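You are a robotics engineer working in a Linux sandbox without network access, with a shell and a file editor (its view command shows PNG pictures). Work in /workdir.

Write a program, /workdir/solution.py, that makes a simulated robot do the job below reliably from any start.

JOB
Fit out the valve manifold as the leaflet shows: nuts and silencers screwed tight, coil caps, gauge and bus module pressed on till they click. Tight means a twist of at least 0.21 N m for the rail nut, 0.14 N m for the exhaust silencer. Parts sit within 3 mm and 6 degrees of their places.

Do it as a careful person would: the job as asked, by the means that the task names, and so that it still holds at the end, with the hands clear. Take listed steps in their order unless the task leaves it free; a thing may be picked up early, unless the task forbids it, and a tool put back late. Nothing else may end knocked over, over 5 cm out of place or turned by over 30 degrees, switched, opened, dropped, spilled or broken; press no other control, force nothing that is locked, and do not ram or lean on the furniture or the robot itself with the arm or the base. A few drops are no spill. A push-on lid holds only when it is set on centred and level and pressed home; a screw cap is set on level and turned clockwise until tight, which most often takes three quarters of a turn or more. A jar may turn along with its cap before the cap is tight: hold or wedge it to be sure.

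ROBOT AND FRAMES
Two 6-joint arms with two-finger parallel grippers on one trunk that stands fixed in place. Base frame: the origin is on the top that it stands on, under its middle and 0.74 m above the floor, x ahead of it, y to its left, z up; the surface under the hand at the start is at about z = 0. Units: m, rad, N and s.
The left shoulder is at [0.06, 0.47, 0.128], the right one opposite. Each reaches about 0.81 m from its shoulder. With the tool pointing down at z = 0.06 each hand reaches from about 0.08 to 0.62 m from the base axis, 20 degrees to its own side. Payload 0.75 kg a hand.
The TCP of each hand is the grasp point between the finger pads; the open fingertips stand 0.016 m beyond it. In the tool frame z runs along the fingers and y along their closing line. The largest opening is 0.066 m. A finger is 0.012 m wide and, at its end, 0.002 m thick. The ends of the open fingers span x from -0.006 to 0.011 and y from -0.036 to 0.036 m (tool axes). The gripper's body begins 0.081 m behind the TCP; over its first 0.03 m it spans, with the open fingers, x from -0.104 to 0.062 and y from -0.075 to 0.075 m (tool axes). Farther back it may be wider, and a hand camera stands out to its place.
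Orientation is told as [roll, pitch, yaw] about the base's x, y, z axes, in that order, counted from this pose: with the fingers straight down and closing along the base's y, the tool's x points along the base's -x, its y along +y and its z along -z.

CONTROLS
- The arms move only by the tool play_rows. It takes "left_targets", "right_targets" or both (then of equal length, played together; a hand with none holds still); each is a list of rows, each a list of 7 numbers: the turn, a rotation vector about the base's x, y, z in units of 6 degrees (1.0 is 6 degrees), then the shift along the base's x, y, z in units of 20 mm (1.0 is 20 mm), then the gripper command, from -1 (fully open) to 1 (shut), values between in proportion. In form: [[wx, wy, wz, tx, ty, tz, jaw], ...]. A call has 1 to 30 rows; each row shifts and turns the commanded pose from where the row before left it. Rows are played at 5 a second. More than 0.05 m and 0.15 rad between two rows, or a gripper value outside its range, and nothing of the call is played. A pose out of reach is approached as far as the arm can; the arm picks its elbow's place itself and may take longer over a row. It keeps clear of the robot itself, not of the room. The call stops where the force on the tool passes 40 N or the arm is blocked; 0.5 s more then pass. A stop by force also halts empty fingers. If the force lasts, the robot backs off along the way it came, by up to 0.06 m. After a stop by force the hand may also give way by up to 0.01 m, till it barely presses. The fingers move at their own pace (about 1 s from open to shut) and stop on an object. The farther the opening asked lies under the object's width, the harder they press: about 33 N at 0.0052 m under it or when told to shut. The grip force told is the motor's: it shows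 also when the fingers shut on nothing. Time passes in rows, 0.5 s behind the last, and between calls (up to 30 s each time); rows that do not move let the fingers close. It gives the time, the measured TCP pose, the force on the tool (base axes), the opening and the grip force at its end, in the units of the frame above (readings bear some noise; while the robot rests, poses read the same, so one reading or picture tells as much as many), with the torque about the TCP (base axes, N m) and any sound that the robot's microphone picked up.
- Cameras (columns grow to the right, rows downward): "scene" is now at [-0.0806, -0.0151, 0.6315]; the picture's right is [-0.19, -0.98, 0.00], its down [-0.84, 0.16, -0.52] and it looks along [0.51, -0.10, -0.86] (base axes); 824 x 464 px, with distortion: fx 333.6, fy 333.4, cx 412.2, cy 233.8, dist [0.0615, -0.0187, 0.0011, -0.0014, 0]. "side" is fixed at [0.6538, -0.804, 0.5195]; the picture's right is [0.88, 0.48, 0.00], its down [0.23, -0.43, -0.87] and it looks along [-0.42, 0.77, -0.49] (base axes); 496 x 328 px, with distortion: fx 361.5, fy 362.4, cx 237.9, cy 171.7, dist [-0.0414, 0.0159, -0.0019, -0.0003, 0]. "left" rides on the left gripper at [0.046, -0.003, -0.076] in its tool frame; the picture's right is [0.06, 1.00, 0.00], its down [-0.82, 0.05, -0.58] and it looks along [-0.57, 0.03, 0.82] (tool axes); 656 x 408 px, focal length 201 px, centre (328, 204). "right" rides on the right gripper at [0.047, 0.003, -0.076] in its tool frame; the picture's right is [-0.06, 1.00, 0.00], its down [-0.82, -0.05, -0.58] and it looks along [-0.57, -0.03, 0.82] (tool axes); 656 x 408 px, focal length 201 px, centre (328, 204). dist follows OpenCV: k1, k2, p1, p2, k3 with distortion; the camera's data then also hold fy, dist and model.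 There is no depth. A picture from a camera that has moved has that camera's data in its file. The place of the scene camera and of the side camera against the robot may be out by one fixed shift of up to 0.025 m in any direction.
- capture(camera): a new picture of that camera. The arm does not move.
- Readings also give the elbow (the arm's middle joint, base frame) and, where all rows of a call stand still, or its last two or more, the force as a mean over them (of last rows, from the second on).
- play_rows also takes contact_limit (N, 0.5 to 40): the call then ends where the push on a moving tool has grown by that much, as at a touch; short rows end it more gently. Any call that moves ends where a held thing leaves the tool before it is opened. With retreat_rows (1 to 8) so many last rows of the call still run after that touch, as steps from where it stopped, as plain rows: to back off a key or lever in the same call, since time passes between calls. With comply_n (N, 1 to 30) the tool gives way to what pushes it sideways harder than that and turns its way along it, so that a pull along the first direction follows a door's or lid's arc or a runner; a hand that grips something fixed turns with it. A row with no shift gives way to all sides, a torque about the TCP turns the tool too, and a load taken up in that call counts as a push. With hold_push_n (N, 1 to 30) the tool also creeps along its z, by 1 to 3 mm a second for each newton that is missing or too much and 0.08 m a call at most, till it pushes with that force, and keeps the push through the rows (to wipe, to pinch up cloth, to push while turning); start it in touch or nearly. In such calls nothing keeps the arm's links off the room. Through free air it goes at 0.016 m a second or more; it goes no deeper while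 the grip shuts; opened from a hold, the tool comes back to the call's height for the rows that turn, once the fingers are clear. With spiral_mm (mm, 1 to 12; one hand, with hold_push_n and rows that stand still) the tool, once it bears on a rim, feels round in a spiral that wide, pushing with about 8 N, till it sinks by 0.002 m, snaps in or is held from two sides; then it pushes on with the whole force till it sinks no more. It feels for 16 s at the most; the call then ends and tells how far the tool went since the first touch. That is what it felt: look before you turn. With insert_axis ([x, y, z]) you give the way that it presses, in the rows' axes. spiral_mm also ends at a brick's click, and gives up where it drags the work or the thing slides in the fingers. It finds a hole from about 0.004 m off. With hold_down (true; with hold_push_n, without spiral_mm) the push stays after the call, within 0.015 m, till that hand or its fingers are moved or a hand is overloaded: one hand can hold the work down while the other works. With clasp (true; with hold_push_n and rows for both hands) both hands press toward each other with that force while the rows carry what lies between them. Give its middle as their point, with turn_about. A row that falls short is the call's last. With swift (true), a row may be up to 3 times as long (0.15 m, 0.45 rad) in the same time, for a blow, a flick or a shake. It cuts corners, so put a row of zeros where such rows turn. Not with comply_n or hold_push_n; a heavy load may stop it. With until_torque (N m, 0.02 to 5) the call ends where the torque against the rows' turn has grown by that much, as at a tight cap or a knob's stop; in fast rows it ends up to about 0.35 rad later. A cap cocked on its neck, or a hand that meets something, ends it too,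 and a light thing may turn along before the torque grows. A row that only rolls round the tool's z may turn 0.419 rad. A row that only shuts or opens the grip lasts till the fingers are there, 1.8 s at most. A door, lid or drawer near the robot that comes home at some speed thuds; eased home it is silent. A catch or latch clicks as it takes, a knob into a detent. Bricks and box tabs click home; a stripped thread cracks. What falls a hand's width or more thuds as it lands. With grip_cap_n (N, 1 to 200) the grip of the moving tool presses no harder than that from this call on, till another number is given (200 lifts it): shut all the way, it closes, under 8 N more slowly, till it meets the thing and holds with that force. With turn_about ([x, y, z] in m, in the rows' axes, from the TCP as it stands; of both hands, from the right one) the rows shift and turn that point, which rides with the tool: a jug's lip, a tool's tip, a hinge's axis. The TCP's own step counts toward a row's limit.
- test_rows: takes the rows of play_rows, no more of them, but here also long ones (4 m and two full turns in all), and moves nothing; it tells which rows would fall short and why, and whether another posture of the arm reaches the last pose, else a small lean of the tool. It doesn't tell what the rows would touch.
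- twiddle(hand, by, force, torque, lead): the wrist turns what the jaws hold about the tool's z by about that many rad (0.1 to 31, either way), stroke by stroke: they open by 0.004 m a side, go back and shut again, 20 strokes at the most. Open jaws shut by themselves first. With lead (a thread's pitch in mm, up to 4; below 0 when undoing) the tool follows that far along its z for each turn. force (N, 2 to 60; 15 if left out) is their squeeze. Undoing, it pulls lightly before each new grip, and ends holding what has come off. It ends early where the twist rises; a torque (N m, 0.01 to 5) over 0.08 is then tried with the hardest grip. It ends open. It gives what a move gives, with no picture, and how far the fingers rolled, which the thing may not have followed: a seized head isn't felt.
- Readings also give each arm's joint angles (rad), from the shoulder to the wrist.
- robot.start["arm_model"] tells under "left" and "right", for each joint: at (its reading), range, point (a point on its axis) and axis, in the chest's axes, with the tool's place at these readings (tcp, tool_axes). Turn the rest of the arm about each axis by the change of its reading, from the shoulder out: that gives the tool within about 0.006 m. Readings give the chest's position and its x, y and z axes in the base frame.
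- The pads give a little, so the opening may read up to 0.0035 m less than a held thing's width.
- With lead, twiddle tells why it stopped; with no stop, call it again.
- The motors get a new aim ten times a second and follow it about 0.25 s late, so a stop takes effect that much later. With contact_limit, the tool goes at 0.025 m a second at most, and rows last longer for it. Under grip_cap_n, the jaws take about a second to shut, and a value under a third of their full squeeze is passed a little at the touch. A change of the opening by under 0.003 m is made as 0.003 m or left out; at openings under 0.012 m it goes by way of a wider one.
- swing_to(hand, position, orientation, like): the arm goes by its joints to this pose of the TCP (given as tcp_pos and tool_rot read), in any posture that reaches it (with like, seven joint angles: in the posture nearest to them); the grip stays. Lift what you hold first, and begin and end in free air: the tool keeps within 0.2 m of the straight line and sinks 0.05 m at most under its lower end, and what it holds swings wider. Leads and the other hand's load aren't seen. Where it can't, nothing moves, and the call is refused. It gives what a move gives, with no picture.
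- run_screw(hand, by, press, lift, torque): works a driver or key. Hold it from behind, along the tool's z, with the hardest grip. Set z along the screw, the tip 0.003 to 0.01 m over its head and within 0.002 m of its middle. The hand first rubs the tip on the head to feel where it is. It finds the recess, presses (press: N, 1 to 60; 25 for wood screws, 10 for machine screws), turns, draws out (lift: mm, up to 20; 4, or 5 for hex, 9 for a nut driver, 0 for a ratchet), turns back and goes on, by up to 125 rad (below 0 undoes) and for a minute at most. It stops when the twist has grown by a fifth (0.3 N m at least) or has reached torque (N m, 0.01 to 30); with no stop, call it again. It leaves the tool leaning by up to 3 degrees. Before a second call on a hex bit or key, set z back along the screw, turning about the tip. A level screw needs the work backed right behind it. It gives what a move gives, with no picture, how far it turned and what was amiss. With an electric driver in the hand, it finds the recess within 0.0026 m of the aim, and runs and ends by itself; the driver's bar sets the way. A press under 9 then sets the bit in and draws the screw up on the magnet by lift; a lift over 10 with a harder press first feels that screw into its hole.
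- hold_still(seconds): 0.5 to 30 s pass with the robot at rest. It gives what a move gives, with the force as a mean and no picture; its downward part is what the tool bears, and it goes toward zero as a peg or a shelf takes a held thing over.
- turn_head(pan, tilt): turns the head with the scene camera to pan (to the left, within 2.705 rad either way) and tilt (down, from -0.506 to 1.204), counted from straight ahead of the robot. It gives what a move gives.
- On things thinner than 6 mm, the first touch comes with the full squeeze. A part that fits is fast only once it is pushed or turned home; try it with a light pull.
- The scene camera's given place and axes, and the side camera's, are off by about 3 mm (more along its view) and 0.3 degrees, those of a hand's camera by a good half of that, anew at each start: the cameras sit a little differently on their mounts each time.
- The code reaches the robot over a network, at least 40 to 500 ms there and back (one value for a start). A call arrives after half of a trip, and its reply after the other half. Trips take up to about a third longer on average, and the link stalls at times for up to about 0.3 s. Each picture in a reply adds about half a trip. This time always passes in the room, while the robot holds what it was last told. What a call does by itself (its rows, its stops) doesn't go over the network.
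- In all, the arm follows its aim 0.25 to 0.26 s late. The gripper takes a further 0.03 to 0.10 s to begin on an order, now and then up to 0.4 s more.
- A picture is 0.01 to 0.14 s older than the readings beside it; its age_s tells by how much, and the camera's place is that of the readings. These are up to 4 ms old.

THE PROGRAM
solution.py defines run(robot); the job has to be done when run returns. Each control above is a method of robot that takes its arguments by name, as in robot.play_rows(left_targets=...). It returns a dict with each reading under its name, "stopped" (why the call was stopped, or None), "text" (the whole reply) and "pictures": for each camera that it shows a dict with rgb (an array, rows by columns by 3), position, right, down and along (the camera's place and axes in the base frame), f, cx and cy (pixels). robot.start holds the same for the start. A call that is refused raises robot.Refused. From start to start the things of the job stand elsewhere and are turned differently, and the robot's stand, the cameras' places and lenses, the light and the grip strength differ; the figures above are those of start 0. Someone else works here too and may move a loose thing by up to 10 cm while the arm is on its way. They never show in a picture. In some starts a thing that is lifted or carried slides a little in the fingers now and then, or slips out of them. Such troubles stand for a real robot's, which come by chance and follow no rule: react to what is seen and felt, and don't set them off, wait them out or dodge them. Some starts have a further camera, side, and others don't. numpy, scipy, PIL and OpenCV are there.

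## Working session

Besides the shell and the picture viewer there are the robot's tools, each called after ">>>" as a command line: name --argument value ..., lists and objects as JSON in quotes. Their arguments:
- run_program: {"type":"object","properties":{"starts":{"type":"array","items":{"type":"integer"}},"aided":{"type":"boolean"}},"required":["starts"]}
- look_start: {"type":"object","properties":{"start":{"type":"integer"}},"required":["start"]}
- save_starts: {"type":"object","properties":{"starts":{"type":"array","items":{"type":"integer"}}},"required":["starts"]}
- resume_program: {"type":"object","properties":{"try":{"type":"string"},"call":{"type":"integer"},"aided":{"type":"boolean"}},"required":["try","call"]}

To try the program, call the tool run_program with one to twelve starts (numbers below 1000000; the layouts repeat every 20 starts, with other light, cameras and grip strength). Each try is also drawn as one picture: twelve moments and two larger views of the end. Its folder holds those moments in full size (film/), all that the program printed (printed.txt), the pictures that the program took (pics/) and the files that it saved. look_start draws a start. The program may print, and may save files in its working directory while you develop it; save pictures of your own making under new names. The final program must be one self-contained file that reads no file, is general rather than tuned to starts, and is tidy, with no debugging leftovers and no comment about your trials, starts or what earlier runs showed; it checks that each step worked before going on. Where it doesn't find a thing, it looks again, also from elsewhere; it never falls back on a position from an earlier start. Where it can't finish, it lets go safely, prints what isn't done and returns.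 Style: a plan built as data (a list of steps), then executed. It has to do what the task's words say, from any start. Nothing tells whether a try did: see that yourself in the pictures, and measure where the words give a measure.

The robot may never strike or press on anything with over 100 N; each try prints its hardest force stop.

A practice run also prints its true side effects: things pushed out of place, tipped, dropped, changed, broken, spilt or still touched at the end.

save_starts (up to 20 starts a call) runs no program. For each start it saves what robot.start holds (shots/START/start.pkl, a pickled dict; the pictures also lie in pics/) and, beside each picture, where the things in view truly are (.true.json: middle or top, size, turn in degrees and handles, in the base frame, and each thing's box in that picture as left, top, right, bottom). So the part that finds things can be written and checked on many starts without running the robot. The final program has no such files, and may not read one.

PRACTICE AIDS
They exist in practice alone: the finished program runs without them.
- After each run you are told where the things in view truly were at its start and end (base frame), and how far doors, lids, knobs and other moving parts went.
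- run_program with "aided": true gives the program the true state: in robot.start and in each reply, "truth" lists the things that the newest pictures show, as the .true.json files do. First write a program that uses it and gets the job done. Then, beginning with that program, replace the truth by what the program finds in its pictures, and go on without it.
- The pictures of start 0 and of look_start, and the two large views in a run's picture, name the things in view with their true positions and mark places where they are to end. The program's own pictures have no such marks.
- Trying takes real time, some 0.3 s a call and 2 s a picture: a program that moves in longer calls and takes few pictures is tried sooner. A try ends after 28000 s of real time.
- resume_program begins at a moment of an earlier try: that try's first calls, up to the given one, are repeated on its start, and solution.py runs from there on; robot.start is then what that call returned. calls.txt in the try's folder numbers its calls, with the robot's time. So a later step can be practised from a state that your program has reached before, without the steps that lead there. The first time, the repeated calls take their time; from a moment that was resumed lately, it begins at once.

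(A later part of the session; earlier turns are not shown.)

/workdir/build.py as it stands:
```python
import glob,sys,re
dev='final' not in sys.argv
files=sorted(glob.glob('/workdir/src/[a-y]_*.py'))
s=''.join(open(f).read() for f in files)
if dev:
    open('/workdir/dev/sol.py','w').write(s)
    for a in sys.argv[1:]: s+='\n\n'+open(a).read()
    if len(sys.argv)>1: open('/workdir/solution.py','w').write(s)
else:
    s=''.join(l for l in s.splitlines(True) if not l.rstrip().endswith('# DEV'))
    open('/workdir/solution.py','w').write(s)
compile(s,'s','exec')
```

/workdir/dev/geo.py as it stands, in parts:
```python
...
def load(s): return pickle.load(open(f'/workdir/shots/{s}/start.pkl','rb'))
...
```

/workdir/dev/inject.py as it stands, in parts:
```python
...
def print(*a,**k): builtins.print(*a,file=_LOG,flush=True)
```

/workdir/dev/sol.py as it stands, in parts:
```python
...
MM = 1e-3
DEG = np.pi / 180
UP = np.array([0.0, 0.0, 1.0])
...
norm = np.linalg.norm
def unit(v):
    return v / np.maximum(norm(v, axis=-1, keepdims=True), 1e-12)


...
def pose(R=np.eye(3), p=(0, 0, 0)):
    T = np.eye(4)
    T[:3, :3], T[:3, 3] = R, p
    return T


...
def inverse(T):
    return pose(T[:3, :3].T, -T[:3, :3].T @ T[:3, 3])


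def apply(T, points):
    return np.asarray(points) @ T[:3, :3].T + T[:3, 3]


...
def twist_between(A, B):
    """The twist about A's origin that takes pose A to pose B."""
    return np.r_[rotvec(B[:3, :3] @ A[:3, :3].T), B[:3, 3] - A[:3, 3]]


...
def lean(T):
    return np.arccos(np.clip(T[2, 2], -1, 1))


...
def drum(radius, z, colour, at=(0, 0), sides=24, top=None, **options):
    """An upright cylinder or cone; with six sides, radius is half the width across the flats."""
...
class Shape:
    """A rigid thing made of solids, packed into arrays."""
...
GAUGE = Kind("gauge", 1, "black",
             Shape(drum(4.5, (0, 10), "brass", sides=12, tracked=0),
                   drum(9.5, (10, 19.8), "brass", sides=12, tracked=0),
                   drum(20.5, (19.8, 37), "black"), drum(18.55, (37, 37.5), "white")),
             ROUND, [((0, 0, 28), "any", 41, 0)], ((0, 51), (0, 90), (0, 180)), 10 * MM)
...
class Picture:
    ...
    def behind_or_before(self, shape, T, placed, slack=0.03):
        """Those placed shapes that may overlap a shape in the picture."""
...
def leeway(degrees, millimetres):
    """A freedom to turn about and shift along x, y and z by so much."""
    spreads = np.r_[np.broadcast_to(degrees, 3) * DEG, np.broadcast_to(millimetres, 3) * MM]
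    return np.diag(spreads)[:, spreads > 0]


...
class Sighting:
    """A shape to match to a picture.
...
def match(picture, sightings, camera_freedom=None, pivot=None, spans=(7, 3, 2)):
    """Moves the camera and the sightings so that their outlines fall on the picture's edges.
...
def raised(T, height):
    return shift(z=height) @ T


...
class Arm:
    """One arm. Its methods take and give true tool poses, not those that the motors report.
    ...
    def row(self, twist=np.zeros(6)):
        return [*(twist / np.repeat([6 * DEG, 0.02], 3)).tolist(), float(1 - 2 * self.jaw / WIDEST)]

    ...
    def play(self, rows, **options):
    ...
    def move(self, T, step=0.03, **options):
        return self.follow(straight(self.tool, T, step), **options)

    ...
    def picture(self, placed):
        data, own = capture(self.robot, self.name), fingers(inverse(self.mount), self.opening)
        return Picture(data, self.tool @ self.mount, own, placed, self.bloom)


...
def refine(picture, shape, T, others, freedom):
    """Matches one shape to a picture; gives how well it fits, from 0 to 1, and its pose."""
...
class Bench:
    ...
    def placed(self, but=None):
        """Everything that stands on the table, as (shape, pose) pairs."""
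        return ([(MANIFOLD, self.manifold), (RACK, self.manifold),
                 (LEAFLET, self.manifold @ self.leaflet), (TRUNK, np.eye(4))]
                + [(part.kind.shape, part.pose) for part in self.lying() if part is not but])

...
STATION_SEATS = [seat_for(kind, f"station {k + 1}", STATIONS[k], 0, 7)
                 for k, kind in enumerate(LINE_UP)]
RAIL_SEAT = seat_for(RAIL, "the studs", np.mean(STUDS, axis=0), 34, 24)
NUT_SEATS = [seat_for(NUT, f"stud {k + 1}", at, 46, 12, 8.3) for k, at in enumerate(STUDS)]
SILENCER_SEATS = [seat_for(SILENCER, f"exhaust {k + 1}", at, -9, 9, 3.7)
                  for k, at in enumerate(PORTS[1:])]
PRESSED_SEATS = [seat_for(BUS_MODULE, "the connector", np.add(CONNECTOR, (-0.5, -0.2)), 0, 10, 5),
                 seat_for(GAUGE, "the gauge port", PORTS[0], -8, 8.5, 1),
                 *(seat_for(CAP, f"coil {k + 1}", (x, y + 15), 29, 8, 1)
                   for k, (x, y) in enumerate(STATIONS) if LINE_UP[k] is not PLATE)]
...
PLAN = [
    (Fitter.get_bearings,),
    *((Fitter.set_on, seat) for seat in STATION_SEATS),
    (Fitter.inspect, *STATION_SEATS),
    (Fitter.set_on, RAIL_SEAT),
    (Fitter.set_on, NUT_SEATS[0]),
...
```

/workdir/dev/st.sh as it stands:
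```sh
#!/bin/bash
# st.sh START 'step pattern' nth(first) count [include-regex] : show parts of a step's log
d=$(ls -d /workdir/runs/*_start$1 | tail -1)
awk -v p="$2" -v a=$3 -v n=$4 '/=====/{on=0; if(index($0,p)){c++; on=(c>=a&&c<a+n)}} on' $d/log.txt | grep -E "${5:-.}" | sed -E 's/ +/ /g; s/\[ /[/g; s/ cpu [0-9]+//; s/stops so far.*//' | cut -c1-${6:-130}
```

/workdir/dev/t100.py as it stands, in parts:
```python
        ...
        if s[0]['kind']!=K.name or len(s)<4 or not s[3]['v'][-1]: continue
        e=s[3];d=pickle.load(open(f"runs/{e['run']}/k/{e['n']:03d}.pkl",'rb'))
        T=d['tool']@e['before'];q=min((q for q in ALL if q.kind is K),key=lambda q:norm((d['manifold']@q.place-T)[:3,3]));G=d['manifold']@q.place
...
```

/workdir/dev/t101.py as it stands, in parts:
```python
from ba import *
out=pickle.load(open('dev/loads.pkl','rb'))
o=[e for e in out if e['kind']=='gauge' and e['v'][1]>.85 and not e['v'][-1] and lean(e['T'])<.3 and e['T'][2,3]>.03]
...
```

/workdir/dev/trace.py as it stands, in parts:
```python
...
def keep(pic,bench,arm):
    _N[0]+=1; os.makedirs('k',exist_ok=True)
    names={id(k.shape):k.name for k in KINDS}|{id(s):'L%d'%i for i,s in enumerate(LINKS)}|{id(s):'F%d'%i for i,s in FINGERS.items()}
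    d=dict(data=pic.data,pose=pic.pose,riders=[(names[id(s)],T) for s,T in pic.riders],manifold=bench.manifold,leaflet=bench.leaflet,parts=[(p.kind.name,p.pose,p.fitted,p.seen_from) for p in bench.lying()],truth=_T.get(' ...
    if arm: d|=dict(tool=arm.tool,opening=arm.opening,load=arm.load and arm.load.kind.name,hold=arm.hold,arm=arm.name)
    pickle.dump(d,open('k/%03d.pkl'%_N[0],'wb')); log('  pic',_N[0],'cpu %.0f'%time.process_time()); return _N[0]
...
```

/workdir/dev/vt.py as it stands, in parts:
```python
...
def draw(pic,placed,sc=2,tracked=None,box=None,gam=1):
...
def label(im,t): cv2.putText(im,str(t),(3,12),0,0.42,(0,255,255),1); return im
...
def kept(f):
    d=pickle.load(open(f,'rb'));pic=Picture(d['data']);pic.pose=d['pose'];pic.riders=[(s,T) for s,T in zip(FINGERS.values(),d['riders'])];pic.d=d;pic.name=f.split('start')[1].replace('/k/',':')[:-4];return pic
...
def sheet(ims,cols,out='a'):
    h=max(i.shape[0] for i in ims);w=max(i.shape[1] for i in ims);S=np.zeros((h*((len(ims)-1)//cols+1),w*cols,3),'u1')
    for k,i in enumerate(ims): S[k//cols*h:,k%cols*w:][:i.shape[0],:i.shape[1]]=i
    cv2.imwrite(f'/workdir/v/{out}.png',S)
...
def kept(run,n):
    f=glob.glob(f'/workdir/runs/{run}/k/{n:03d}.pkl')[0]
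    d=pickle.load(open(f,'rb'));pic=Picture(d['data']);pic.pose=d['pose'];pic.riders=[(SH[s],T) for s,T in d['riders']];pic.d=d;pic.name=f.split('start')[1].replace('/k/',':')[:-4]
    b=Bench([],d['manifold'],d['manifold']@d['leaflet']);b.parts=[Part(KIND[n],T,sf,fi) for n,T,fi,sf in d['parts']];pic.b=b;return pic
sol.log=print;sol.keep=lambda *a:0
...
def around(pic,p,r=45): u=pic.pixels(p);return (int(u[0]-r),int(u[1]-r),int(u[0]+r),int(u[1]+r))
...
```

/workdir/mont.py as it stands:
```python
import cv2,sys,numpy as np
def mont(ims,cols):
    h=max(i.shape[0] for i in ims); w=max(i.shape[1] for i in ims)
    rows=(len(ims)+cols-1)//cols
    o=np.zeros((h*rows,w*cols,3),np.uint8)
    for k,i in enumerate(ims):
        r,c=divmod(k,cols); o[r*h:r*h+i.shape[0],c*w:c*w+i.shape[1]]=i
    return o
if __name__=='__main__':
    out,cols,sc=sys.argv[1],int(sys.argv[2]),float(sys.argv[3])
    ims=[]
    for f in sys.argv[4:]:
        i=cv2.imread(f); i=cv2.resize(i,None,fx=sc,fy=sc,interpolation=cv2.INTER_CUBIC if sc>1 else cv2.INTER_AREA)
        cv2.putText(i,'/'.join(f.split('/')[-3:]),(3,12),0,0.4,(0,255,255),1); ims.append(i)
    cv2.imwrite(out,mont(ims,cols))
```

View /workdir/v/a.png

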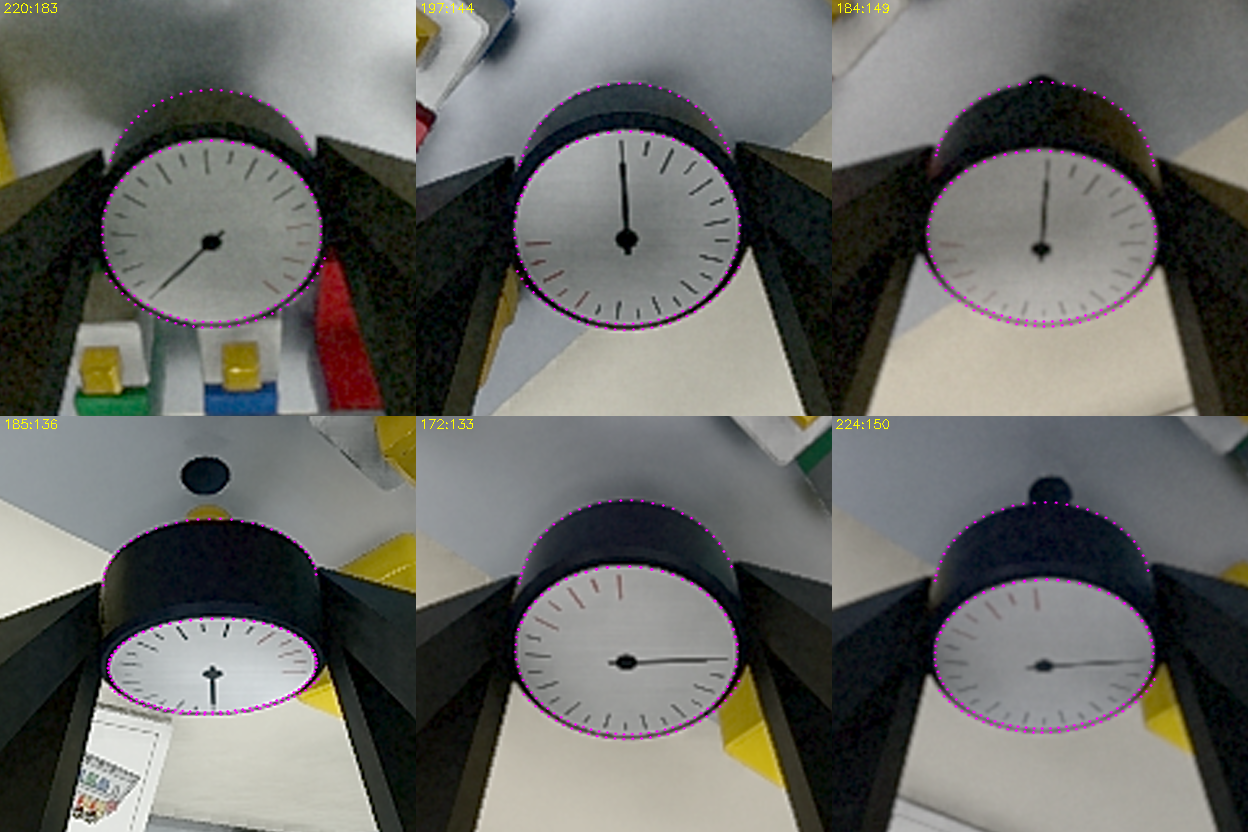

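```bash
cd /workdir && cat > dev/rp.py <<'E'
from vt import *
out=pickle.load(open('dev/loads.pkl','rb'))
ALL=STATION_SEATS+[RAIL_SEAT]+NUT_SEATS+SILENCER_SEATS+PRESSED_SEATS
seqs=[];last=None
for e in out:
    if last!=(e['run'],e['n']-1): seqs.append([])
    last=e['run'],e['n'];seqs[-1].append(e)
def replay(K,V,step=1):
    R={k:[] for k in V};F={k:[] for k in V}
    for s in [s for s in seqs if s[0]['kind']==K.name and len(s)>3 and s[3]['v'][-1]][::step]:
        e=s[3];d=pickle.load(open(f"runs/{e['run']}/k/{e['n']:03d}.pkl",'rb'))
        q=min((q for q in ALL if q.kind is K),key=lambda q:norm((d['manifold']@q.place-e['T'])[:3,3]));G=d['manifold']@q.place
        if norm((e['T']-G)[:2,3])>.01: continue
        pics=[kept(e['run'],e['n']) for e in s[:3]]
        for k,S in V.items():
            H=s[0]['before']
            for p in pics:
                tool=p.d['tool'];sl=np.kron(np.eye(2),tool[:3,:3])@leeway((1,3,1),(1.5,.5,1.2))
                sg=Sighting(S,tool@H,sl,trust=.3);match(p,[sg]+[Sighting(*o,trust=0) for o in p.behind_or_before(S,tool@H,p.b.placed())]);H=inverse(tool)@sg.pose
            tw=twist_between(s[0]['before'],H);R[k].append([tw[1]/DEG,tw[3]/MM,tw[5]/MM,sg.support])
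            if (e['T']-G)[2,3]<q.rest+.0027:
                T=d['tool']@H;x=unit(d['tool'][:3,0]*[1,1,0]);F[k].append([(T-G)[:3,3]@x/MM,((T-G)[2,3]-q.rest)/MM])
    st=lambda v:(np.median(v,0),1.48*np.median(np.abs(v-np.median(v,0)),0))
    for k in V: print(k,len(R[k]),'pitch,dx,dz,sup',*st(R[k]),'seated',len(F[k]),*st(F[k]))
E
cat > dev/t102.py <<'E'
from rp import *
def g(R,z0,r,d,b):
    return Shape(drum(4.5, (0, 10), "brass", sides=12, tracked=0),drum(9.5, (10, z0), "brass", sides=12, tracked=0),drum(R,(z0,37.3-b),'black'),drum(R-.02,(37.3-b,37.3),'black',top=R-b),drum(r,(37.3,37.3+d),'white'))
replay(GAUGE,{'old':GAUGE.shape}|{p:g(*p) for p in ((20.5,19.8,18.55,.1,1),(20.5,19.8,18.55,.1,1.5),(20.5,19.8,18.55,.3,1.5),(20.5,19.3,18.55,.1,1.5),(20.3,19.8,18.4,.1,1.2),(20.5,19.8,18.4,.1,1.2))})
E
OMP_NUM_THREADS=1 python dev/t102.py
```

```text
old 46 pitch,dx,dz,sup [0.5  0.17 0.16 0.98] [0.67 0.81 1.41 0.03] seated 26 [ 0.63 -0.69] [0.44 0.4 ]
(20.5, 19.8, 18.55, 0.1, 1) 46 pitch,dx,dz,sup [0.24 0.07 0.   0.98] [0.74 0.93 1.35 0.02] seated 26 [ 0.45 -0.19] [0.49 0.33]
(20.5, 19.8, 18.55, 0.1, 1.5) 46 pitch,dx,dz,sup [0.46 0.13 0.3  0.98] [0.83 0.91 1.65 0.03] seated 26 [ 0.53 -0.09] [0.47 0.48]
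(20.5, 19.8, 18.55, 0.3, 1.5) 46 pitch,dx,dz,sup [0.43 0.17 0.63 0.97] [0.91 0.85 1.65 0.04] seated 26 [ 0.51 -0.44] [0.36 0.57]
(20.5, 19.3, 18.55, 0.1, 1.5) 46 pitch,dx,dz,sup [ 0.12 -0.05  0.12  0.98] [0.9  0.78 1.68 0.03] seated 26 [ 0.21 -0.05] [0.46 0.52]
(20.3, 19.8, 18.4, 0.1, 1.2) 46 pitch,dx,dz,sup [ 0.15  0.43 -0.52  0.98] [0.74 0.86 1.44 0.02] seated 26 [0.92 0.54] [0.5  0.42]
(20.5, 19.8, 18.4, 0.1, 1.2) 46 pitch,dx,dz,sup [-0.33 -0.06 -0.27  0.98] [0.77 0.84 1.28 0.02] seated 26 [0.37 0.1 ] [0.53 0.38]
```

```bash
cd /workdir && cat > dev/t102.py <<'E'
from rp import *
def g(R,z0,r,d,Rt):
    return Shape(drum(4.5, (0, 10), "brass", sides=12, tracked=0),drum(9.5, (10, z0), "brass", sides=12, tracked=0),drum(R,(z0,37.3),'black',top=Rt),drum(r,(37.3,37.3+d),'white'))
replay(GAUGE,{p:g(*p) for p in ((20.5,19.8,18.55,.1,20.1),(20.5,19.4,18.55,.1,20.1),(20.6,19.6,18.6,.1,20.2))})
E
OMP_NUM_THREADS=1 python dev/t102.py; for s in 214 218; do echo "#### $s"; dev/st.sh $s 'press on gauge' 1 4 'choose|hover|lowered|TROUBLE|spiral|load sup 0.[0-7]|snap' 150 | sed -E 's/ None//; s/hold_push_n.*-1\]//; s/F \[.*op/op/' | head -40; done
```

```text
(20.5, 19.8, 18.55, 0.1, 20.1) 46 pitch,dx,dz,sup [0.42 0.32 0.1  0.97] [0.81 0.81 1.22 0.04] seated 26 [ 0.63 -0.44] [0.38 0.36]
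(20.5, 19.4, 18.55, 0.1, 20.1) 46 pitch,dx,dz,sup [0.1  0.07 0.2  0.97] [0.92 0.81 1.47 0.04] seated 26 [ 0.36 -0.53] [0.33 0.43]
(20.6, 19.6, 18.6, 0.1, 20.2) 46 pitch,dx,dz,sup [ 0.25 -0.11  0.43  0.97] [0.82 0.91 1.31 0.04] seated 26 [ 0.3  -0.73] [0.38 0.39]
#### 214
 choose right cost 1.5 the gauge port [277.5 -322.9 0.7] slant 16
TROUBLE the gauge slipped out of the fingers
 choose left cost 11.1 the table [543.8 151.7 38.6] slant 45
 hover r[0. -0. 0.3] t[0.9 2.2 -0.7] slant 46
 choose left cost 6.0 the gauge port at all [352.9 259.7 20.8] slant 57
 load sup 0.55>0.88 ext 180 change [0.7 -9.9 0.5] [-5.6 -0.4 5.6]
 hover r[0.2 -0.1 0.2] t[0.3 0.2 10.8] slant 32
 lowered gauge False r[-0.6 0.3 -0.3] t[-1. -1.4 7.9]
 hover r[-0.1 0.2 -0.3] t[-0.5 -0.1 11.2] slant 31
 lowered gauge False r[-0.5 0.3 -0.5] t[-2. -1.5 7.4]
1235.0 l n2  [378.9 22.8 65.3] op 40.9/32 the left tool went since the first to
 load sup 0.69>1.00 ext 184 change [0.9 -9.6 0.6] [-4.2 -0.7 -2.5]
 lowered gauge False r[9.4 -0.6 -0.8] t[-2.2 -0.8 1.3]
TROUBLE the gauge has shifted too far in the fingers
 hover r[-0.2 0. -0.3] t[-0. 0.7 2.9] slant 13
 choose left cost 1.7 the gauge port [140.1 77.4 4.1] slant 32
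 load sup 0.33>0.88 ext 155 change [-2.1 -2.3 -0.7] [-1. 0.3 9.3]
 hover r[0.4 -0.1 0. ] t[0. 0.6 9.8] slant 20
 lowered gauge False r[0.3 -0.3 -0.1] t[0.6 0.3 7.2]
TROUBLE the gauge has shifted too far in the fingers
 hover r[0.1 0.2 0.2] t[1. -1.5 1.3] slant 33
 choose left cost 1.7 the gauge port [141.6 -122.5 3.7] slant 33
 load sup 0.38>0.86 ext 156 change [-1.9 -2.1 -0.6] [-0.9 -0.2 9.2]
 hover r[-0. 0.1 -0. ] t[0.1 0. 10.7] slant 19
 lowered gauge False r[0.2 -0.2 -0.1] t[-0.5 -0. 8. ]
 hover r[-0. -0.2 0.1] t[0.3 0.2 11.2] slant 19
 lowered gauge False r[0. 0.1 -0. ] t[-0.7 0. 7.7]
1346.7 l n2  [367.6 16.9 71.3] op 41.6/31 the left tool went since the first t
 load sup 0.43>0.89 ext 191 change [-3.1 15.7 -0.6] [8.9 2.4 1.2]
 lowered gauge False r[16.7 2.3 -2.2] t[2.4 1.1 9. ]
TROUBLE the gauge has shifted too far in the fingers
#### 218
 choose right cost 1.1 the gauge port [460.1 -342.8 -0.7] slant 15
TROUBLE the gauge slipped out of the fingers
 choose left cost 11.7 the gauge port at all [461.1 -70.7 18.9] slant 47
TROUBLE the fingers missed the gauge
 choose left cost 15.1 the gauge port at all [461. -70.5 21.3] slant 51
TROUBLE the gauge can't be gripped as planned
 choose right cost 5.7 the table [464.1 -84.3 20.7] slant 14
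 hover r[-0.2 -0.2 0. ] t[1.3 -2.3 -0.1] slant 53
 choose left cost 1.9 the gauge port at all [102.8 -94.3 2.3] slant 32
 load sup 0.51>0.83 ext 154 change [-1.3 -1.8 -0.5] [0.2 0.3 8.3]
 hover r[-0. 0.4 -0.1] t[0.2 -0.2 10.1] slant 18
 load sup 0.79>0.79 ext 154 change [0. -0. -0.] [0. 0. 0.]
 lowered gauge False r[0.7 -0.3 -0.1] t[0.9 1.4 7.6]
 hover r[0.1 0. -0. ] t[-0.3 0.2 11.5] slant 21
 lowered gauge False r[0.5 -0.2 -0.4] t[0.8 1.8 7.5]
1450.7 l n2  [382.5 17.2 67.9] op 41.7/24 the left tool went since the first t
 load sup 0.61>0.96 ext 192 change [-2.3 -26.4 -1.7] [-10.7 1.7 -8.9]
 lowered gauge False r[-25.3 -3. 3.4] t[2.5 -2.4 10.3]
TROUBLE the gauge has shifted too far in the fingers
```

```bash
cd /workdir && for s in 171 191 231; do echo "#### $s"; dev/st.sh $s 'press on gauge' 1 1 'choose|hover|lowered|TROUBLE|spiral|load sup 0.[0-7]|snap' 150 | sed -E 's/ None//; s/hold_push_n.*-1\]//; s/F \[.*op/op/' | head -12; done; dev/st.sh 218 'press on gauge' 4 1 '.' 150 | awk '/choose left cost 1.9/{on=1} on' | head -24
```

```text
#### 171
 choose right cost 3.0 the gauge port [356.9 -263.7 2.4] slant 44
 load sup 0.43>0.83 ext 171 change [0.8 -0.5 0.2] [0.7 -0.2 8.1]
 hover r[-0.1 0. 0.1] t[-0.1 -0.4 12.2] slant 17
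 lowered gauge False r[0.3 0.4 -0.2] t[-1.5 1.8 8. ]
 hover r[-0. -0.1 -0.1] t[-0.1 0.1 9.4] slant 18
 lowered gauge False r[0.1 0.4 -0. ] t[-0.7 0.1 8.1]
1596.6 r n2  [371.6 -73.1 70.6] op 41.8/32 the right tool went since the fi
 load sup 0.64>0.99 ext 150 change [0.8 -11.5 0.4] [-6.2 -0.2 -0.9]
 lowered gauge False r[4. -10.3 -0.7] t[-3.1 -2.8 7.2]
 hover r[-0. 0.1 -0. ] t[0.1 -0. 12.7] slant 32
 lowered gauge False r[0.1 1. -0.4] t[-2. 1.5 6.7]
1614.4 r n2  [380.2 -83.1 62.2] op 41.5/31 the right tool went since the first t
#### 191
 choose right cost 1.8 the gauge port at all [357.8 -264.7 3.9] slant 40
 load sup 0.42>0.61 ext 193 change [-0.5 -8.8 -0.2] [-4.7 1.3 9. ]
 load sup 0.64>0.64 ext 191 change [-1.4 1.4 0.2] [0.6 0.9 0.1]
 load sup 0.67>0.67 ext 188 change [-0.8 1.2 0.1] [0.5 0.5 0.1]
 hover r[-0. 0. 0.2] t[0.2 -0.1 10.3] slant 3
 load sup 0.52>0.66 ext 187 change [-1.2 9.5 0.3] [4.4 0.3 -0.4]
 lowered gauge False r[8.8 -1.1 -0.6] t[0.4 2. 7. ]
 load sup 0.67>0.67 ext 179 change [-1.1 0.4 0.4] [0. 0.6 0.8]
 load sup 0.69>0.69 ext 183 change [-1.3 -0.1 0.5] [-0.1 0.5 0.3]
 hover r[0.2 -0.1 -0.1] t[-0.2 -0.3 9.6] slant 15
 load sup 0.71>0.98 ext 178 change [-4.5 6. 1.2] [3. 2. -2.2]
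 lowered gauge False r[5.4 -4.4 -0.9] t[2.2 1.7 8.1]
#### 231
 choose right cost 2.1 the gauge port at all [357.1 -264.3 3.1] slant 50
TROUBLE the gauge slipped out of the fingers
 choose left cost 1.9 the gauge port at all [102.8 -94.3 2.3] slant 32
1390.8 r n17 [358.4 -446.3 250.3] F [-0. 1. -10.] Mz -0.04 op 50.7/0
1391.8 r n0 [358.3 -446.9 251.1] F [-4. -1. -6.] Mz 0.04 op 50.7/0
1396.5 l n20 [122.3 -72.8 99.6] F [2. -4. 5.] Mz -0.10 op 50.4/0
1397.5 l n0 [120.2 -72.4 73.4] F [1. -4. 5.] Mz -0.16 op 50.4/0
1398.7 l n1 [119.9 -72.1 72.3] F [-1. -1. 4.] Mz -0.02 op 58.5/0
 hand sup 0.92 ext 16 innov [0.7 0.9 0.3] [1.4 -3.6 1.9] sd [40.8 38.1 21.5]
 pic 158
 check gauge 0.96 d=0.15 [102.4 -93.1 3.3] moved [-0.5 1.1 1. ] lean 51
 check coil cap 0.84 d=0.20 [156. -197.5 -1.8] moved [-0.7 2.7 -0.8] lean 1
1406.0 l n30 [124. -78.4 124.9] F [-8. 22. -4.] Mz 0.20 op 58.5/0
1408.2 l n7 [125.6 -75.7 100.3] F [-0. -3. 4.] Mz -0.09 op 58.5/0
1409.1 l n0 [125.8 -75.8 74.2] F [2. -5. 5.] Mz -0.18 op 58.5/0
 hand sup 0.00 ext 0 innov [-0. -0. -0.] [0. 0. 0.] sd [60. 60. 60.]
 pic 159
 check gauge 0.87 d=0.13 [103.6 -93.8 4. ] moved [1.2 -0.7 0.7] lean 51
 check coil cap 0.87 d=0.19 [154.8 -200.4 -1.8] moved [-1.2 -2.9 0. ] lean 1
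1410.5 l n1 [127.5 -75.6 68.5] F [3. -12. 3.] Mz -0.16 op 58.5/0
1411.5 l n0 [129. -75.4 61.2] F [4. -12. 2.] Mz -0.13 op 58.5/0
1412.5 l n0 [127.1 -76. 59.9] F [4. -9. -2.] Mz -0.01 op 58.5/0
1413.5 l n2 [127.4 -76.1 42.1] F [2. -4. 5.] Mz -0.21 op 58.5/0
1414.5 l n0 [127.6 -75.3 33.3] F [2. -5. 3.] Mz -0.15 op 58.5/0
 pick miss [0.2 0.7 -1.6] cost 1.6
1416.4 l n1 [126. -75.1 32.1] F [-3. 11. 3.] Mz 0.14 op 43.1/27
```

```bash
cd /workdir && dev/st.sh 218 'press on gauge' 4 1 '.' 130 | awk '/choose left cost 1.9/{on=1} on' | sed -n 25,32p; dev/st.sh 171 'press on gauge' 1 1 '.' 130 | grep -A6 -B2 'pick miss' | head -10; cat > dev/t103.py <<'E'
from rp import *
ims=[]
for s in seqs:
    e=s[0]
    if e['kind']=='gauge' and e['v'][8]>6 and len(ims)<12:
        pic=kept(e['run'],e['n']-1);g=[p for p in pic.b.parts if p.kind is GAUGE][0]
        ims.append(label(draw(pic,[(GAUGE.shape,g.pose)],3.1,box=around(pic,g.middle,50),gam=.7),pic.name))
        pic=kept(e['run'],e['n']);d=pic.d;box=around(pic,apply(d['tool'],UP*.012),78)
        ims.append(label(draw(pic,[(GAUGE.shape,d['tool']@d['hold'])],2,box=box,gam=.7),pic.name))
        print(pic.name,apply(e['before'],[0,0,.028])/MM,apply(d['hold'],[0,0,.028])/MM,d['hold'][:3,2],d['opening'])
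sheet(ims,4)
E
OMP_NUM_THREADS=1 python dev/t103.py
```

```text
1420.5 l n16 [377.5 18.7 99.3] F [2. -5. 4.] Mz 0.11 op 42.3/25
1421.5 l n0 [377.1 19.8 79.2] F [3. -4. 6.] Mz 0.10 op 42.3/25
 hand sup 0.99 ext 100 innov [0.1 -0.7 0. ] [-0.5 -0.4 -0.9] sd [7.3 44.9 10.6]
 load sup 0.51>0.83 ext 154 change [-1.3 -1.8 -0.5] [0.2 0.3 8.3]
 pic 160
1423.3 l n0 [372.8 20.6 80.7] F [8. -12. -5.] Mz -0.14 op 42.3/25
 hand sup 0.98 ext 101 innov [0.2 0.1 0.1] [0.2 -0.6 0.4] sd [5. 44.8 9.5]
 load sup 0.85>0.85 ext 154 change [-1.1 -0.6 -0.3] [-0.5 0.6 0.1]
1557.4 r n0 [339.8 -292.3 31.2] F [-3. 1. -9.] Mz -0.21 op 59.2/0
1558.4 r n0 [341.3 -292. 33.4] F [4. 0. -7.] Mz 0.26 op 59.2/0
 pick miss [-0.3 -0.4 -0.1] cost 1.6
1560.2 r n1 [341.7 -292.1 33.7] F [1. -1. -0.] Mz 0.08 op 42.2/33
1566.4 r n27 [377. -76.9 101.4] F [2. 2. 6.] Mz 0.07 op 41.8/33
1567.4 r n0 [375.9 -77.9 79.5] F [3. 3. 5.] Mz 0.07 op 41.8/33
 hand sup 0.95 ext 122 innov [0.8 -1.2 0.2] [-1.4 -1.1 1.3] sd [17. 3.4 8.7]
 load sup 0.43>0.83 ext 171 change [0.8 -0.5 0.2] [0.7 -0.2 8.1]
 pic 164
171:164 [-0.38  0.02  8.13] [ 0.55  0.23 16.3 ] [ 0.27  0.01 -0.96] 0.0418
191:151 [1.38 0.04 7.31] [ 0.97  1.1  16.04] [ 0.01 -0.01 -1.  ] 0.0426
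214:178 [-0.15  0.04  7.16] [-0.08 -0.74 16.8 ] [ 0.3  -0.04 -0.95] 0.0423
214:191 [-0.41  0.04  7.56] [-0.33 -1.13 17.06] [ 0.29 -0.03 -0.96] 0.0423
214:207 [-0.53 -0.01  7.55] [-0.4  -0.98 16.86] [ 0.32 -0.04 -0.95] 0.0423
216:184 [-0.68 -0.07  8.12] [-1.2   0.62 16.81] [ 0.39  0.01 -0.92] 0.0418
```

View /workdir/v/a.png

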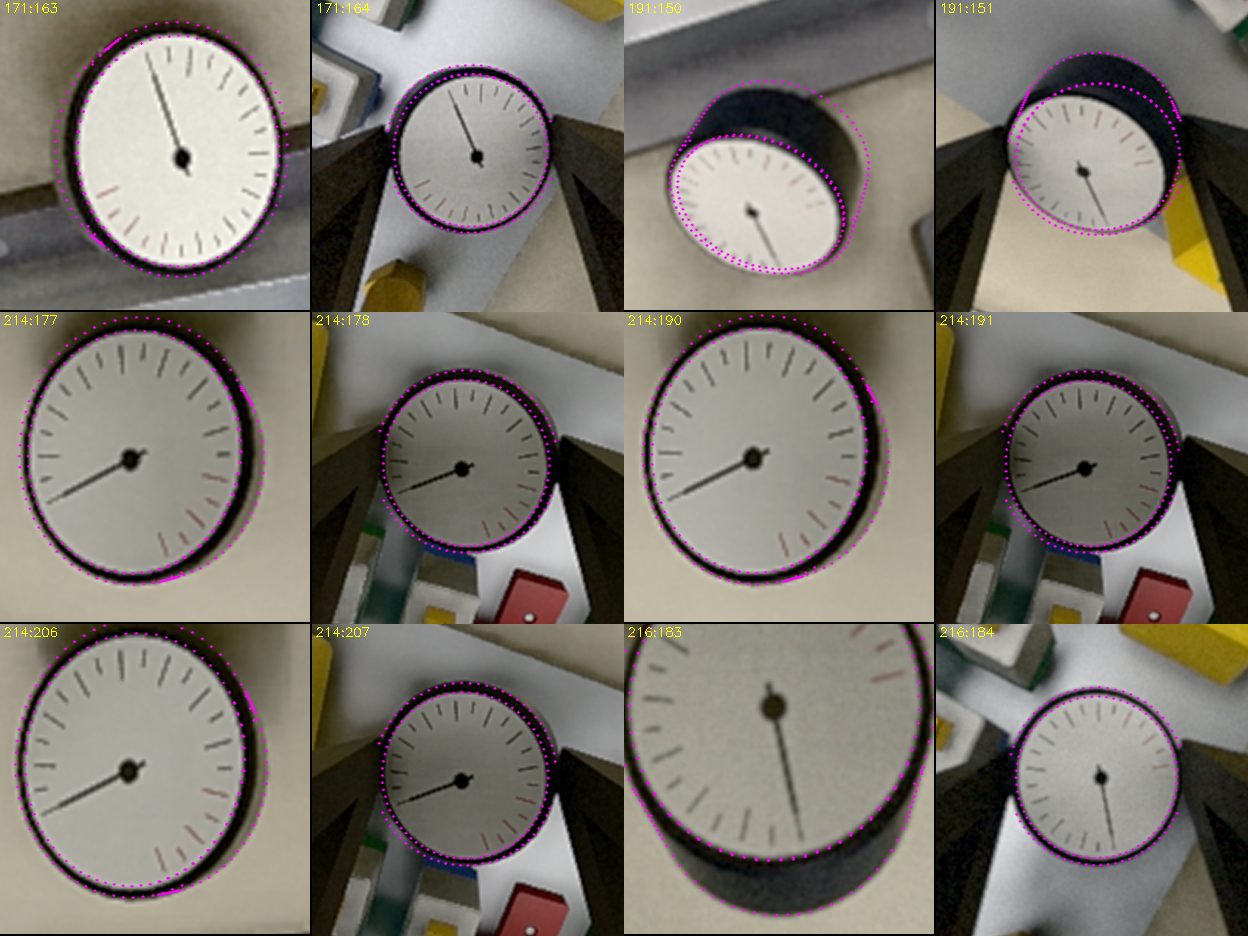

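```bash
cd /workdir && cat > dev/t104.py <<'E'
from rp import *
ims=[]
for s in seqs:
    e=s[0]
    if e['kind']=='gauge':
      for back in (1,2):
        pic=kept(e['run'],e['n']-back);g=[p for p in pic.b.parts if p.kind is GAUGE]
        if not g or lean(g[0].pose)<.3 or norm(g[0].middle-pic.pose[:3,3])>.2: continue
        g=g[0];T=g.pose
        for k in range(4): sc,T=refine(pic,GAUGE.shape,T,pic.b.placed(but=g),leeway(8,6))
        print(pic.name,'lean %.0f>%.1f'%(lean(g.pose)/DEG,lean(T)/DEG),'%.2f'%sc,'centre z %.1f>%.1f'%(apply(g.pose,[0,0,.028])[2]/MM,apply(T,[0,0,.028])[2]/MM),'low',[round(apply(T,q.corners)[:,2].min()/MM,1) for q in GAUGE.shape.solids[:3]],'dz in hand %.1f'%e['v'][8])
        if len(ims)<12: ims.append(label(draw(pic,[(GAUGE.shape,T)],3.1,box=around(pic,g.middle,50),gam=.7),pic.name))
sheet(ims,4)
E
OMP_NUM_THREADS=1 python dev/t104.py | sed 's/np.float64//g' | head -50
```

```text
171:163 lean 48>50.9 0.89 centre z 20.1>20.3 low [(-0.9), (1.5), (-0.8)] dz in hand 8.1
171:162 lean 52>45.8 0.94 centre z 19.5>20.0 low [(-2.8), (0.5), (-0.5)] dz in hand 8.1
184:133 lean 90>90.3 0.96 centre z 20.5>21.7 low [(17.2), (12.0), (1.0)] dz in hand 4.4
191:150 lean 51>50.5 0.93 centre z 21.6>20.9 low [(-0.4), (2.0), (-0.2)] dz in hand 9.0
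214:156 lean 179>177.3 0.87 centre z 10.6>10.1 low [(27.8), (17.8), (0.1)] dz in hand -0.0
214:155 lean 178>177.5 0.93 centre z 8.9>11.6 low [(29.3), (19.3), (1.7)] dz in hand -0.0
214:161 lean 90>91.1 0.72 centre z 21.1>21.6 low [(17.5), (12.2), (0.9)] dz in hand 5.6
214:160 lean 89>89.6 0.94 centre z 20.3>21.3 low [(16.6), (11.7), (0.7)] dz in hand 5.6
214:177 lean 51>51.3 0.90 centre z 21.9>21.4 low [(0.4), (2.7), (0.3)] dz in hand 9.3
214:176 lean 51>51.3 0.91 centre z 21.2>21.9 low [(0.9), (3.2), (0.7)] dz in hand 9.3
214:190 lean 51>50.8 0.89 centre z 21.5>21.7 low [(0.5), (2.9), (0.5)] dz in hand 9.2
214:206 lean 52>50.7 0.90 centre z 21.2>21.3 low [(0.0), (2.5), (0.2)] dz in hand 8.8
216:178 lean 177>178.3 0.93 centre z 36.9>37.4 low [(55.3), (45.3), (27.8)] dz in hand -0.2
216:183 lean 88>90.8 0.98 centre z 20.9>21.1 low [(16.8), (11.7), (0.4)] dz in hand 10.2
216:182 lean 90>88.3 0.95 centre z 20.6>19.4 low [(14.1), (9.4), (-1.4)] dz in hand 10.2
218:153 lean 91>88.1 0.95 centre z 20.3>20.3 low [(15.0), (10.4), (-0.4)] dz in hand 3.7
218:152 lean 91>95.6 0.20 centre z 20.9>23.0 low [(20.1), (14.1), (1.6)] dz in hand 3.7
218:159 lean 51>50.8 0.87 centre z 20.8>21.7 low [(0.5), (2.9), (0.6)] dz in hand 8.3
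218:158 lean 49>50.9 0.96 centre z 20.7>20.7 low [(-0.5), (1.9), (-0.5)] dz in hand 8.3
218:174 lean 51>49.8 0.94 centre z 20.9>20.1 low [(-1.5), (1.2), (-0.9)] dz in hand 5.3
218:173 lean 51>50.6 0.92 centre z 20.5>20.9 low [(-0.4), (2.1), (-0.2)] dz in hand 5.3
219:146 lean 50>49.4 0.86 centre z 21.2>20.7 low [(-1.0), (1.6), (-0.3)] dz in hand 6.8
219:145 lean 51>50.3 0.87 centre z 20.8>21.1 low [(-0.3), (2.2), (0.1)] dz in hand 6.8
224:138 lean 90>90.6 0.89 centre z 21.2>20.8 low [(16.4), (11.2), (0.2)] dz in hand 9.4
231:166 lean 93>92.7 0.32 centre z 19.6>20.5 low [(16.8), (11.2), (-0.5)] dz in hand 2.8
231:165 lean 46>45.6 0.40 centre z 20.8>25.4 low [(2.6), (6.0), (5.0)] dz in hand 2.8
```

```bash
cd /workdir && cat dev/only_gauge.py dev/smoke.py; cat > dev/peek.py <<'E'
_set_jaw=Arm.set_jaw
def set_jaw(arm,o):
    def peek():
        b=_T['fitter'].bench;keep(arm.picture(b.placed()),b,arm)
    if o==0 and arm.jaw>.05:
        peek()
        for w in (.05,.046,.042): _set_jaw(arm,w);peek()
        _set_jaw(arm,0);peek()
        arm.play([arm.row()]*5);peek()
        arm.move(raised(arm.tool,.008));peek()
        arm.move(raised(arm.tool,.03));peek()
        raise SystemExit
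    _set_jaw(arm,o)
Arm.set_jaw=set_jaw
_att=attempt
def attempt(f,*a):
    _T['fitter']=f
    try: return _att(f,*a)
    except SystemExit: PLAN.clear();return True
E
python build.py dev/trace.py dev/only_gauge.py dev/peek.py && python dev/smoke.py | tail -3
```

```text
PLAN[1:]=[(Fitter.press_on,PRESSED_SEATS[1])]
_p=Arm.passes
def _passes(self,path):
    r=_p(self,path)
    if not r or near_trunk(path[-1]): log('  passes',r,path[-1][:3,3]*1e3)
    return r
Arm.passes=_passes
import runpy,pickle,os,glob,tempfile
S=pickle.load(open(sorted(glob.glob('/workdir/shots/*/start.pkl'))[0],'rb'));S.setdefault('text','');S.setdefault('stopped',None)
class Stop(BaseException): pass
class R:
    class Refused(Exception): pass
    start=S;n=0
    def call(s,**k):
        s.n+=1
        if s.n>45: raise Stop
        return S
    play_rows=swing_to=capture=turn_head=call
os.chdir(tempfile.mkdtemp())
try: runpy.run_path('/workdir/solution.py')['run'](R());print('smoke ended')
except Stop: print('smoke ok')
smoke ok
```

>>> run_program --starts '[171]' --aided true

```text
start 171: the program ran to its end; ended at 114 s after 69 calls; force stops 0; side effects: valve gauge is still touched; picture: runs/033_start171/film.png
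truly, at the start (base frame, m): blue valve middle [0.165, 0.192, 0.019], turned 126.0 degrees; green valve middle [0.214, -0.036, 0.019], turned 151.0 degrees; blue valve middle [0.261, 0.14, 0.019], turned 50.0 degrees; blanking plate middle [0.433, 0.219, 0.017], turned -9.0 degrees; green valve middle [0.199, 0.302, 0.019], turned -59.0 degrees; blue valve middle [0.175, 0.1, 0.019], turned -130.0 degrees; clamp rail middle [0.47, -0.227, 0.006], turned -82.0 degrees; coil cap middle [0.571, -0.323, 0.013], turned -161.0 degrees; coil cap middle [0.241, -0.108, 0.013], turned -118.0 degrees; coil cap middle [0.29, -0.357, 0.013], turned -26.0 degrees; coil cap middle [0.024, -0.299, 0.013], turned -96.0 degrees; coil cap middle [0.292, -0.452, 0.013], turned -38.0 degrees; rail nut middle [0.316, 0.202, 0.008], turned 29.0 degrees; rail nut middle [0.571, 0.251, 0.008], turned 59.0 degrees; exhaust silencer middle [0.464, -0.464, 0.024], turned 65.0 degrees; exhaust silencer middle [0.228, -0.402, 0.024], turned -126.0 degrees
truly, at the end (base frame, m): blue valve middle [0.165, 0.192, 0.019], turned 126.0 degrees; green valve middle [0.214, -0.036, 0.019], turned 151.0 degrees; blue valve middle [0.261, 0.14, 0.019], turned 50.0 degrees; blanking plate middle [0.433, 0.219, 0.017], turned -9.0 degrees; green valve middle [0.199, 0.302, 0.019], turned -59.0 degrees; blue valve middle [0.175, 0.1, 0.019], turned -130.0 degrees; clamp rail middle [0.47, -0.227, 0.006], turned -82.0 degrees; coil cap middle [0.571, -0.323, 0.013], turned -161.0 degrees; coil cap middle [0.241, -0.108, 0.013], turned -118.0 degrees; coil cap middle [0.29, -0.357, 0.013], turned -26.0 degrees; coil cap middle [0.024, -0.299, 0.013], turned -96.0 degrees; coil cap middle [0.292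, -0.452, 0.013], turned -38.0 degrees; rail nut middle [0.316, 0.202, 0.008], turned 29.0 degrees; rail nut middle [0.571, 0.251, 0.008], turned 59.0 degrees; exhaust silencer middle [0.464, -0.464, 0.024], turned 65.0 degrees; exhaust silencer middle [0.228, -0.402, 0.024], turned -126.0 degrees
The manifold is fitted out.
```

```bash
cd /workdir && tail -32 runs/033_start171/log.txt | cut -c1-110; cat > dev/t105.py <<'E'
from vt import *
fs=sorted(glob.glob('runs/033_start171/k/*.pkl'))[-9:];ims=[]
for f in fs:
    pic=kept(f);g=[p for p in pic.b.parts if p.kind is GAUGE][0];T=g.pose if f in fs[:7] else pic.d['tool']@H
    for k in range(5): sc,T=refine(pic,GAUGE.shape,T,[],leeway(8,6))
    H=inverse(pic.d['tool'])@T
    print(pic.name,'%.2f'%sc,apply(H,[0,0,.028])/MM,H[:3,2],apply(T,[0,0,.028])/MM)
    ims.append(label(draw(pic,[],2,box=around(pic,apply(pic.d['tool'],UP*.012),78),gam=.7),pic.name))
sheet(ims[1:],4)
E
OMP_NUM_THREADS=1 python dev/t105.py
```

```text
87.6 r n0 [ 341.9 -293.1   74.8] F [ 3. -1.  7.] Mz 0.29 op 66.0/0
88.7 r n1 [ 341.9 -293.2   73. ] F [ 3. -2.  5.] Mz 0.27 op 58.9/0
  hand sup 0.93 ext 221 innov [ 0.2 -0.1  0.1] [ 0.4 -2.5  0.2] sd [2.9 1.9 1.6]
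  pic 12 cpu 13
  check gauge 0.92 d=0.14 [ 355.7 -262.8    3.1] moved [-2.3 -0.1 -0.5] lean 51
90.4 r n1 [ 343.2 -292.9   64.1] F [2. 1. 4.] Mz -0.13 op 58.9/0
91.5 r n0 [ 342.7 -292.9   56. ] F [2. 2. 5.] Mz -0.15 op 58.9/0
92.6 r n2 [ 342.3 -293.6   38.5] F [ 3. -1.  6.] Mz 0.27 op 58.9/0
93.6 r n0 [ 342.5 -293.9   29.5] F [2. 0. 5.] Mz 0.22 op 58.9/0
94.5 r n0 [ 341.6 -293.6   29.2] F [-1.  0. -6.] Mz -0.11 op 58.9/0
95.5 r n0 [ 341.8 -293.5   29.4] F [ 1.  0. -7.] Mz -0.13 op 58.9/0
96.4 r n0 [ 342.3 -293.6   30.1] F [ 1. -1. -9.] Mz 0.14 op 58.9/0
  pick miss [-1.3 -0.3 -1.1] cost 1.9
  pic 13 cpu 13
97.9 r n1 [ 342.6 -293.5   30.4] F [ 0.  1. -8.] Mz -0.03 op 49.9/0
  pic 14 cpu 13
99.7 r n1 [ 343.  -293.5   30.7] F [ 4.  0. -7.] Mz 0.04 op 45.9/0
  pic 15 cpu 13
101.2 r n1 [ 343.1 -293.6   30.8] F [-0. -0.  0.] Mz -0.19 op 43.4/11
  pic 16 cpu 13
102.7 r n1 [ 343.4 -293.5   31.1] F [-2. -0. -0.] Mz -0.08 op 42.8/31
  pic 17 cpu 13
104.8 r n5 [ 343.6 -293.4   31.5] F [-1. -1.  1.] Mz -0.04 op 42.8/31
  pic 18 cpu 13
106.0 r n0 [ 342.2 -293.4   37.1] F [ 3.  2. -9.] Mz -0.27 op 42.8/32
  pic 19 cpu 13
107.3 r n1 [ 339.5 -293.7   48.7] F [-0.  1. -9.] Mz -0.27 op 42.8/31
108.3 r n0 [ 339.1 -293.9   64.3] F [-2.  1. -9.] Mz -0.30 op 42.8/31
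  pic 20 cpu 13
===== stand clear
113.1 r n18 [ 359.7 -447.5  251.5] F [-3. -1. -9.] Mz 0.03 op 42.8/32
114.0 r n0 [ 359.8 -447.1  251.7] F [-2. -1. -4.] Mz 0.03 op 42.8/32
171:012 0.82 [27.64 -1.09 43.95] [ 0.09  0.35 -0.93] [ 345.11 -283.55   22.09]
171:013 0.72 [-0.47 -1.56 13.63] [-0.03  0.39 -0.92] [ 345.02 -283.3    21.37]
171:014 0.73 [ 0.02 -1.19 13.58] [-0.04  0.39 -0.92] [ 344.91 -283.51   21.35]
171:015 0.74 [ 0.24 -0.47 13.8 ] [-0.05  0.39 -0.92] [ 344.6  -283.39   21.36]
171:016 0.75 [ 0.24  0.14 13.97] [-0.05  0.4  -0.92] [ 344.11 -283.27   21.37]
171:017 0.75 [ 0.25  0.13 13.94] [-0.05  0.4  -0.92] [ 344.41 -283.2    21.69]
171:018 0.75 [ 0.23  0.13 13.96] [-0.05  0.4  -0.92] [ 344.64 -283.06   22.11]
171:019 0.75 [ 0.03  0.06 14.19] [-0.04  0.4  -0.92] [ 343.32 -282.8    27.68]
171:020 0.79 [ 0.09  0.07 14.09] [-0.04  0.4  -0.92] [ 340.09 -283.41   54.86]
```

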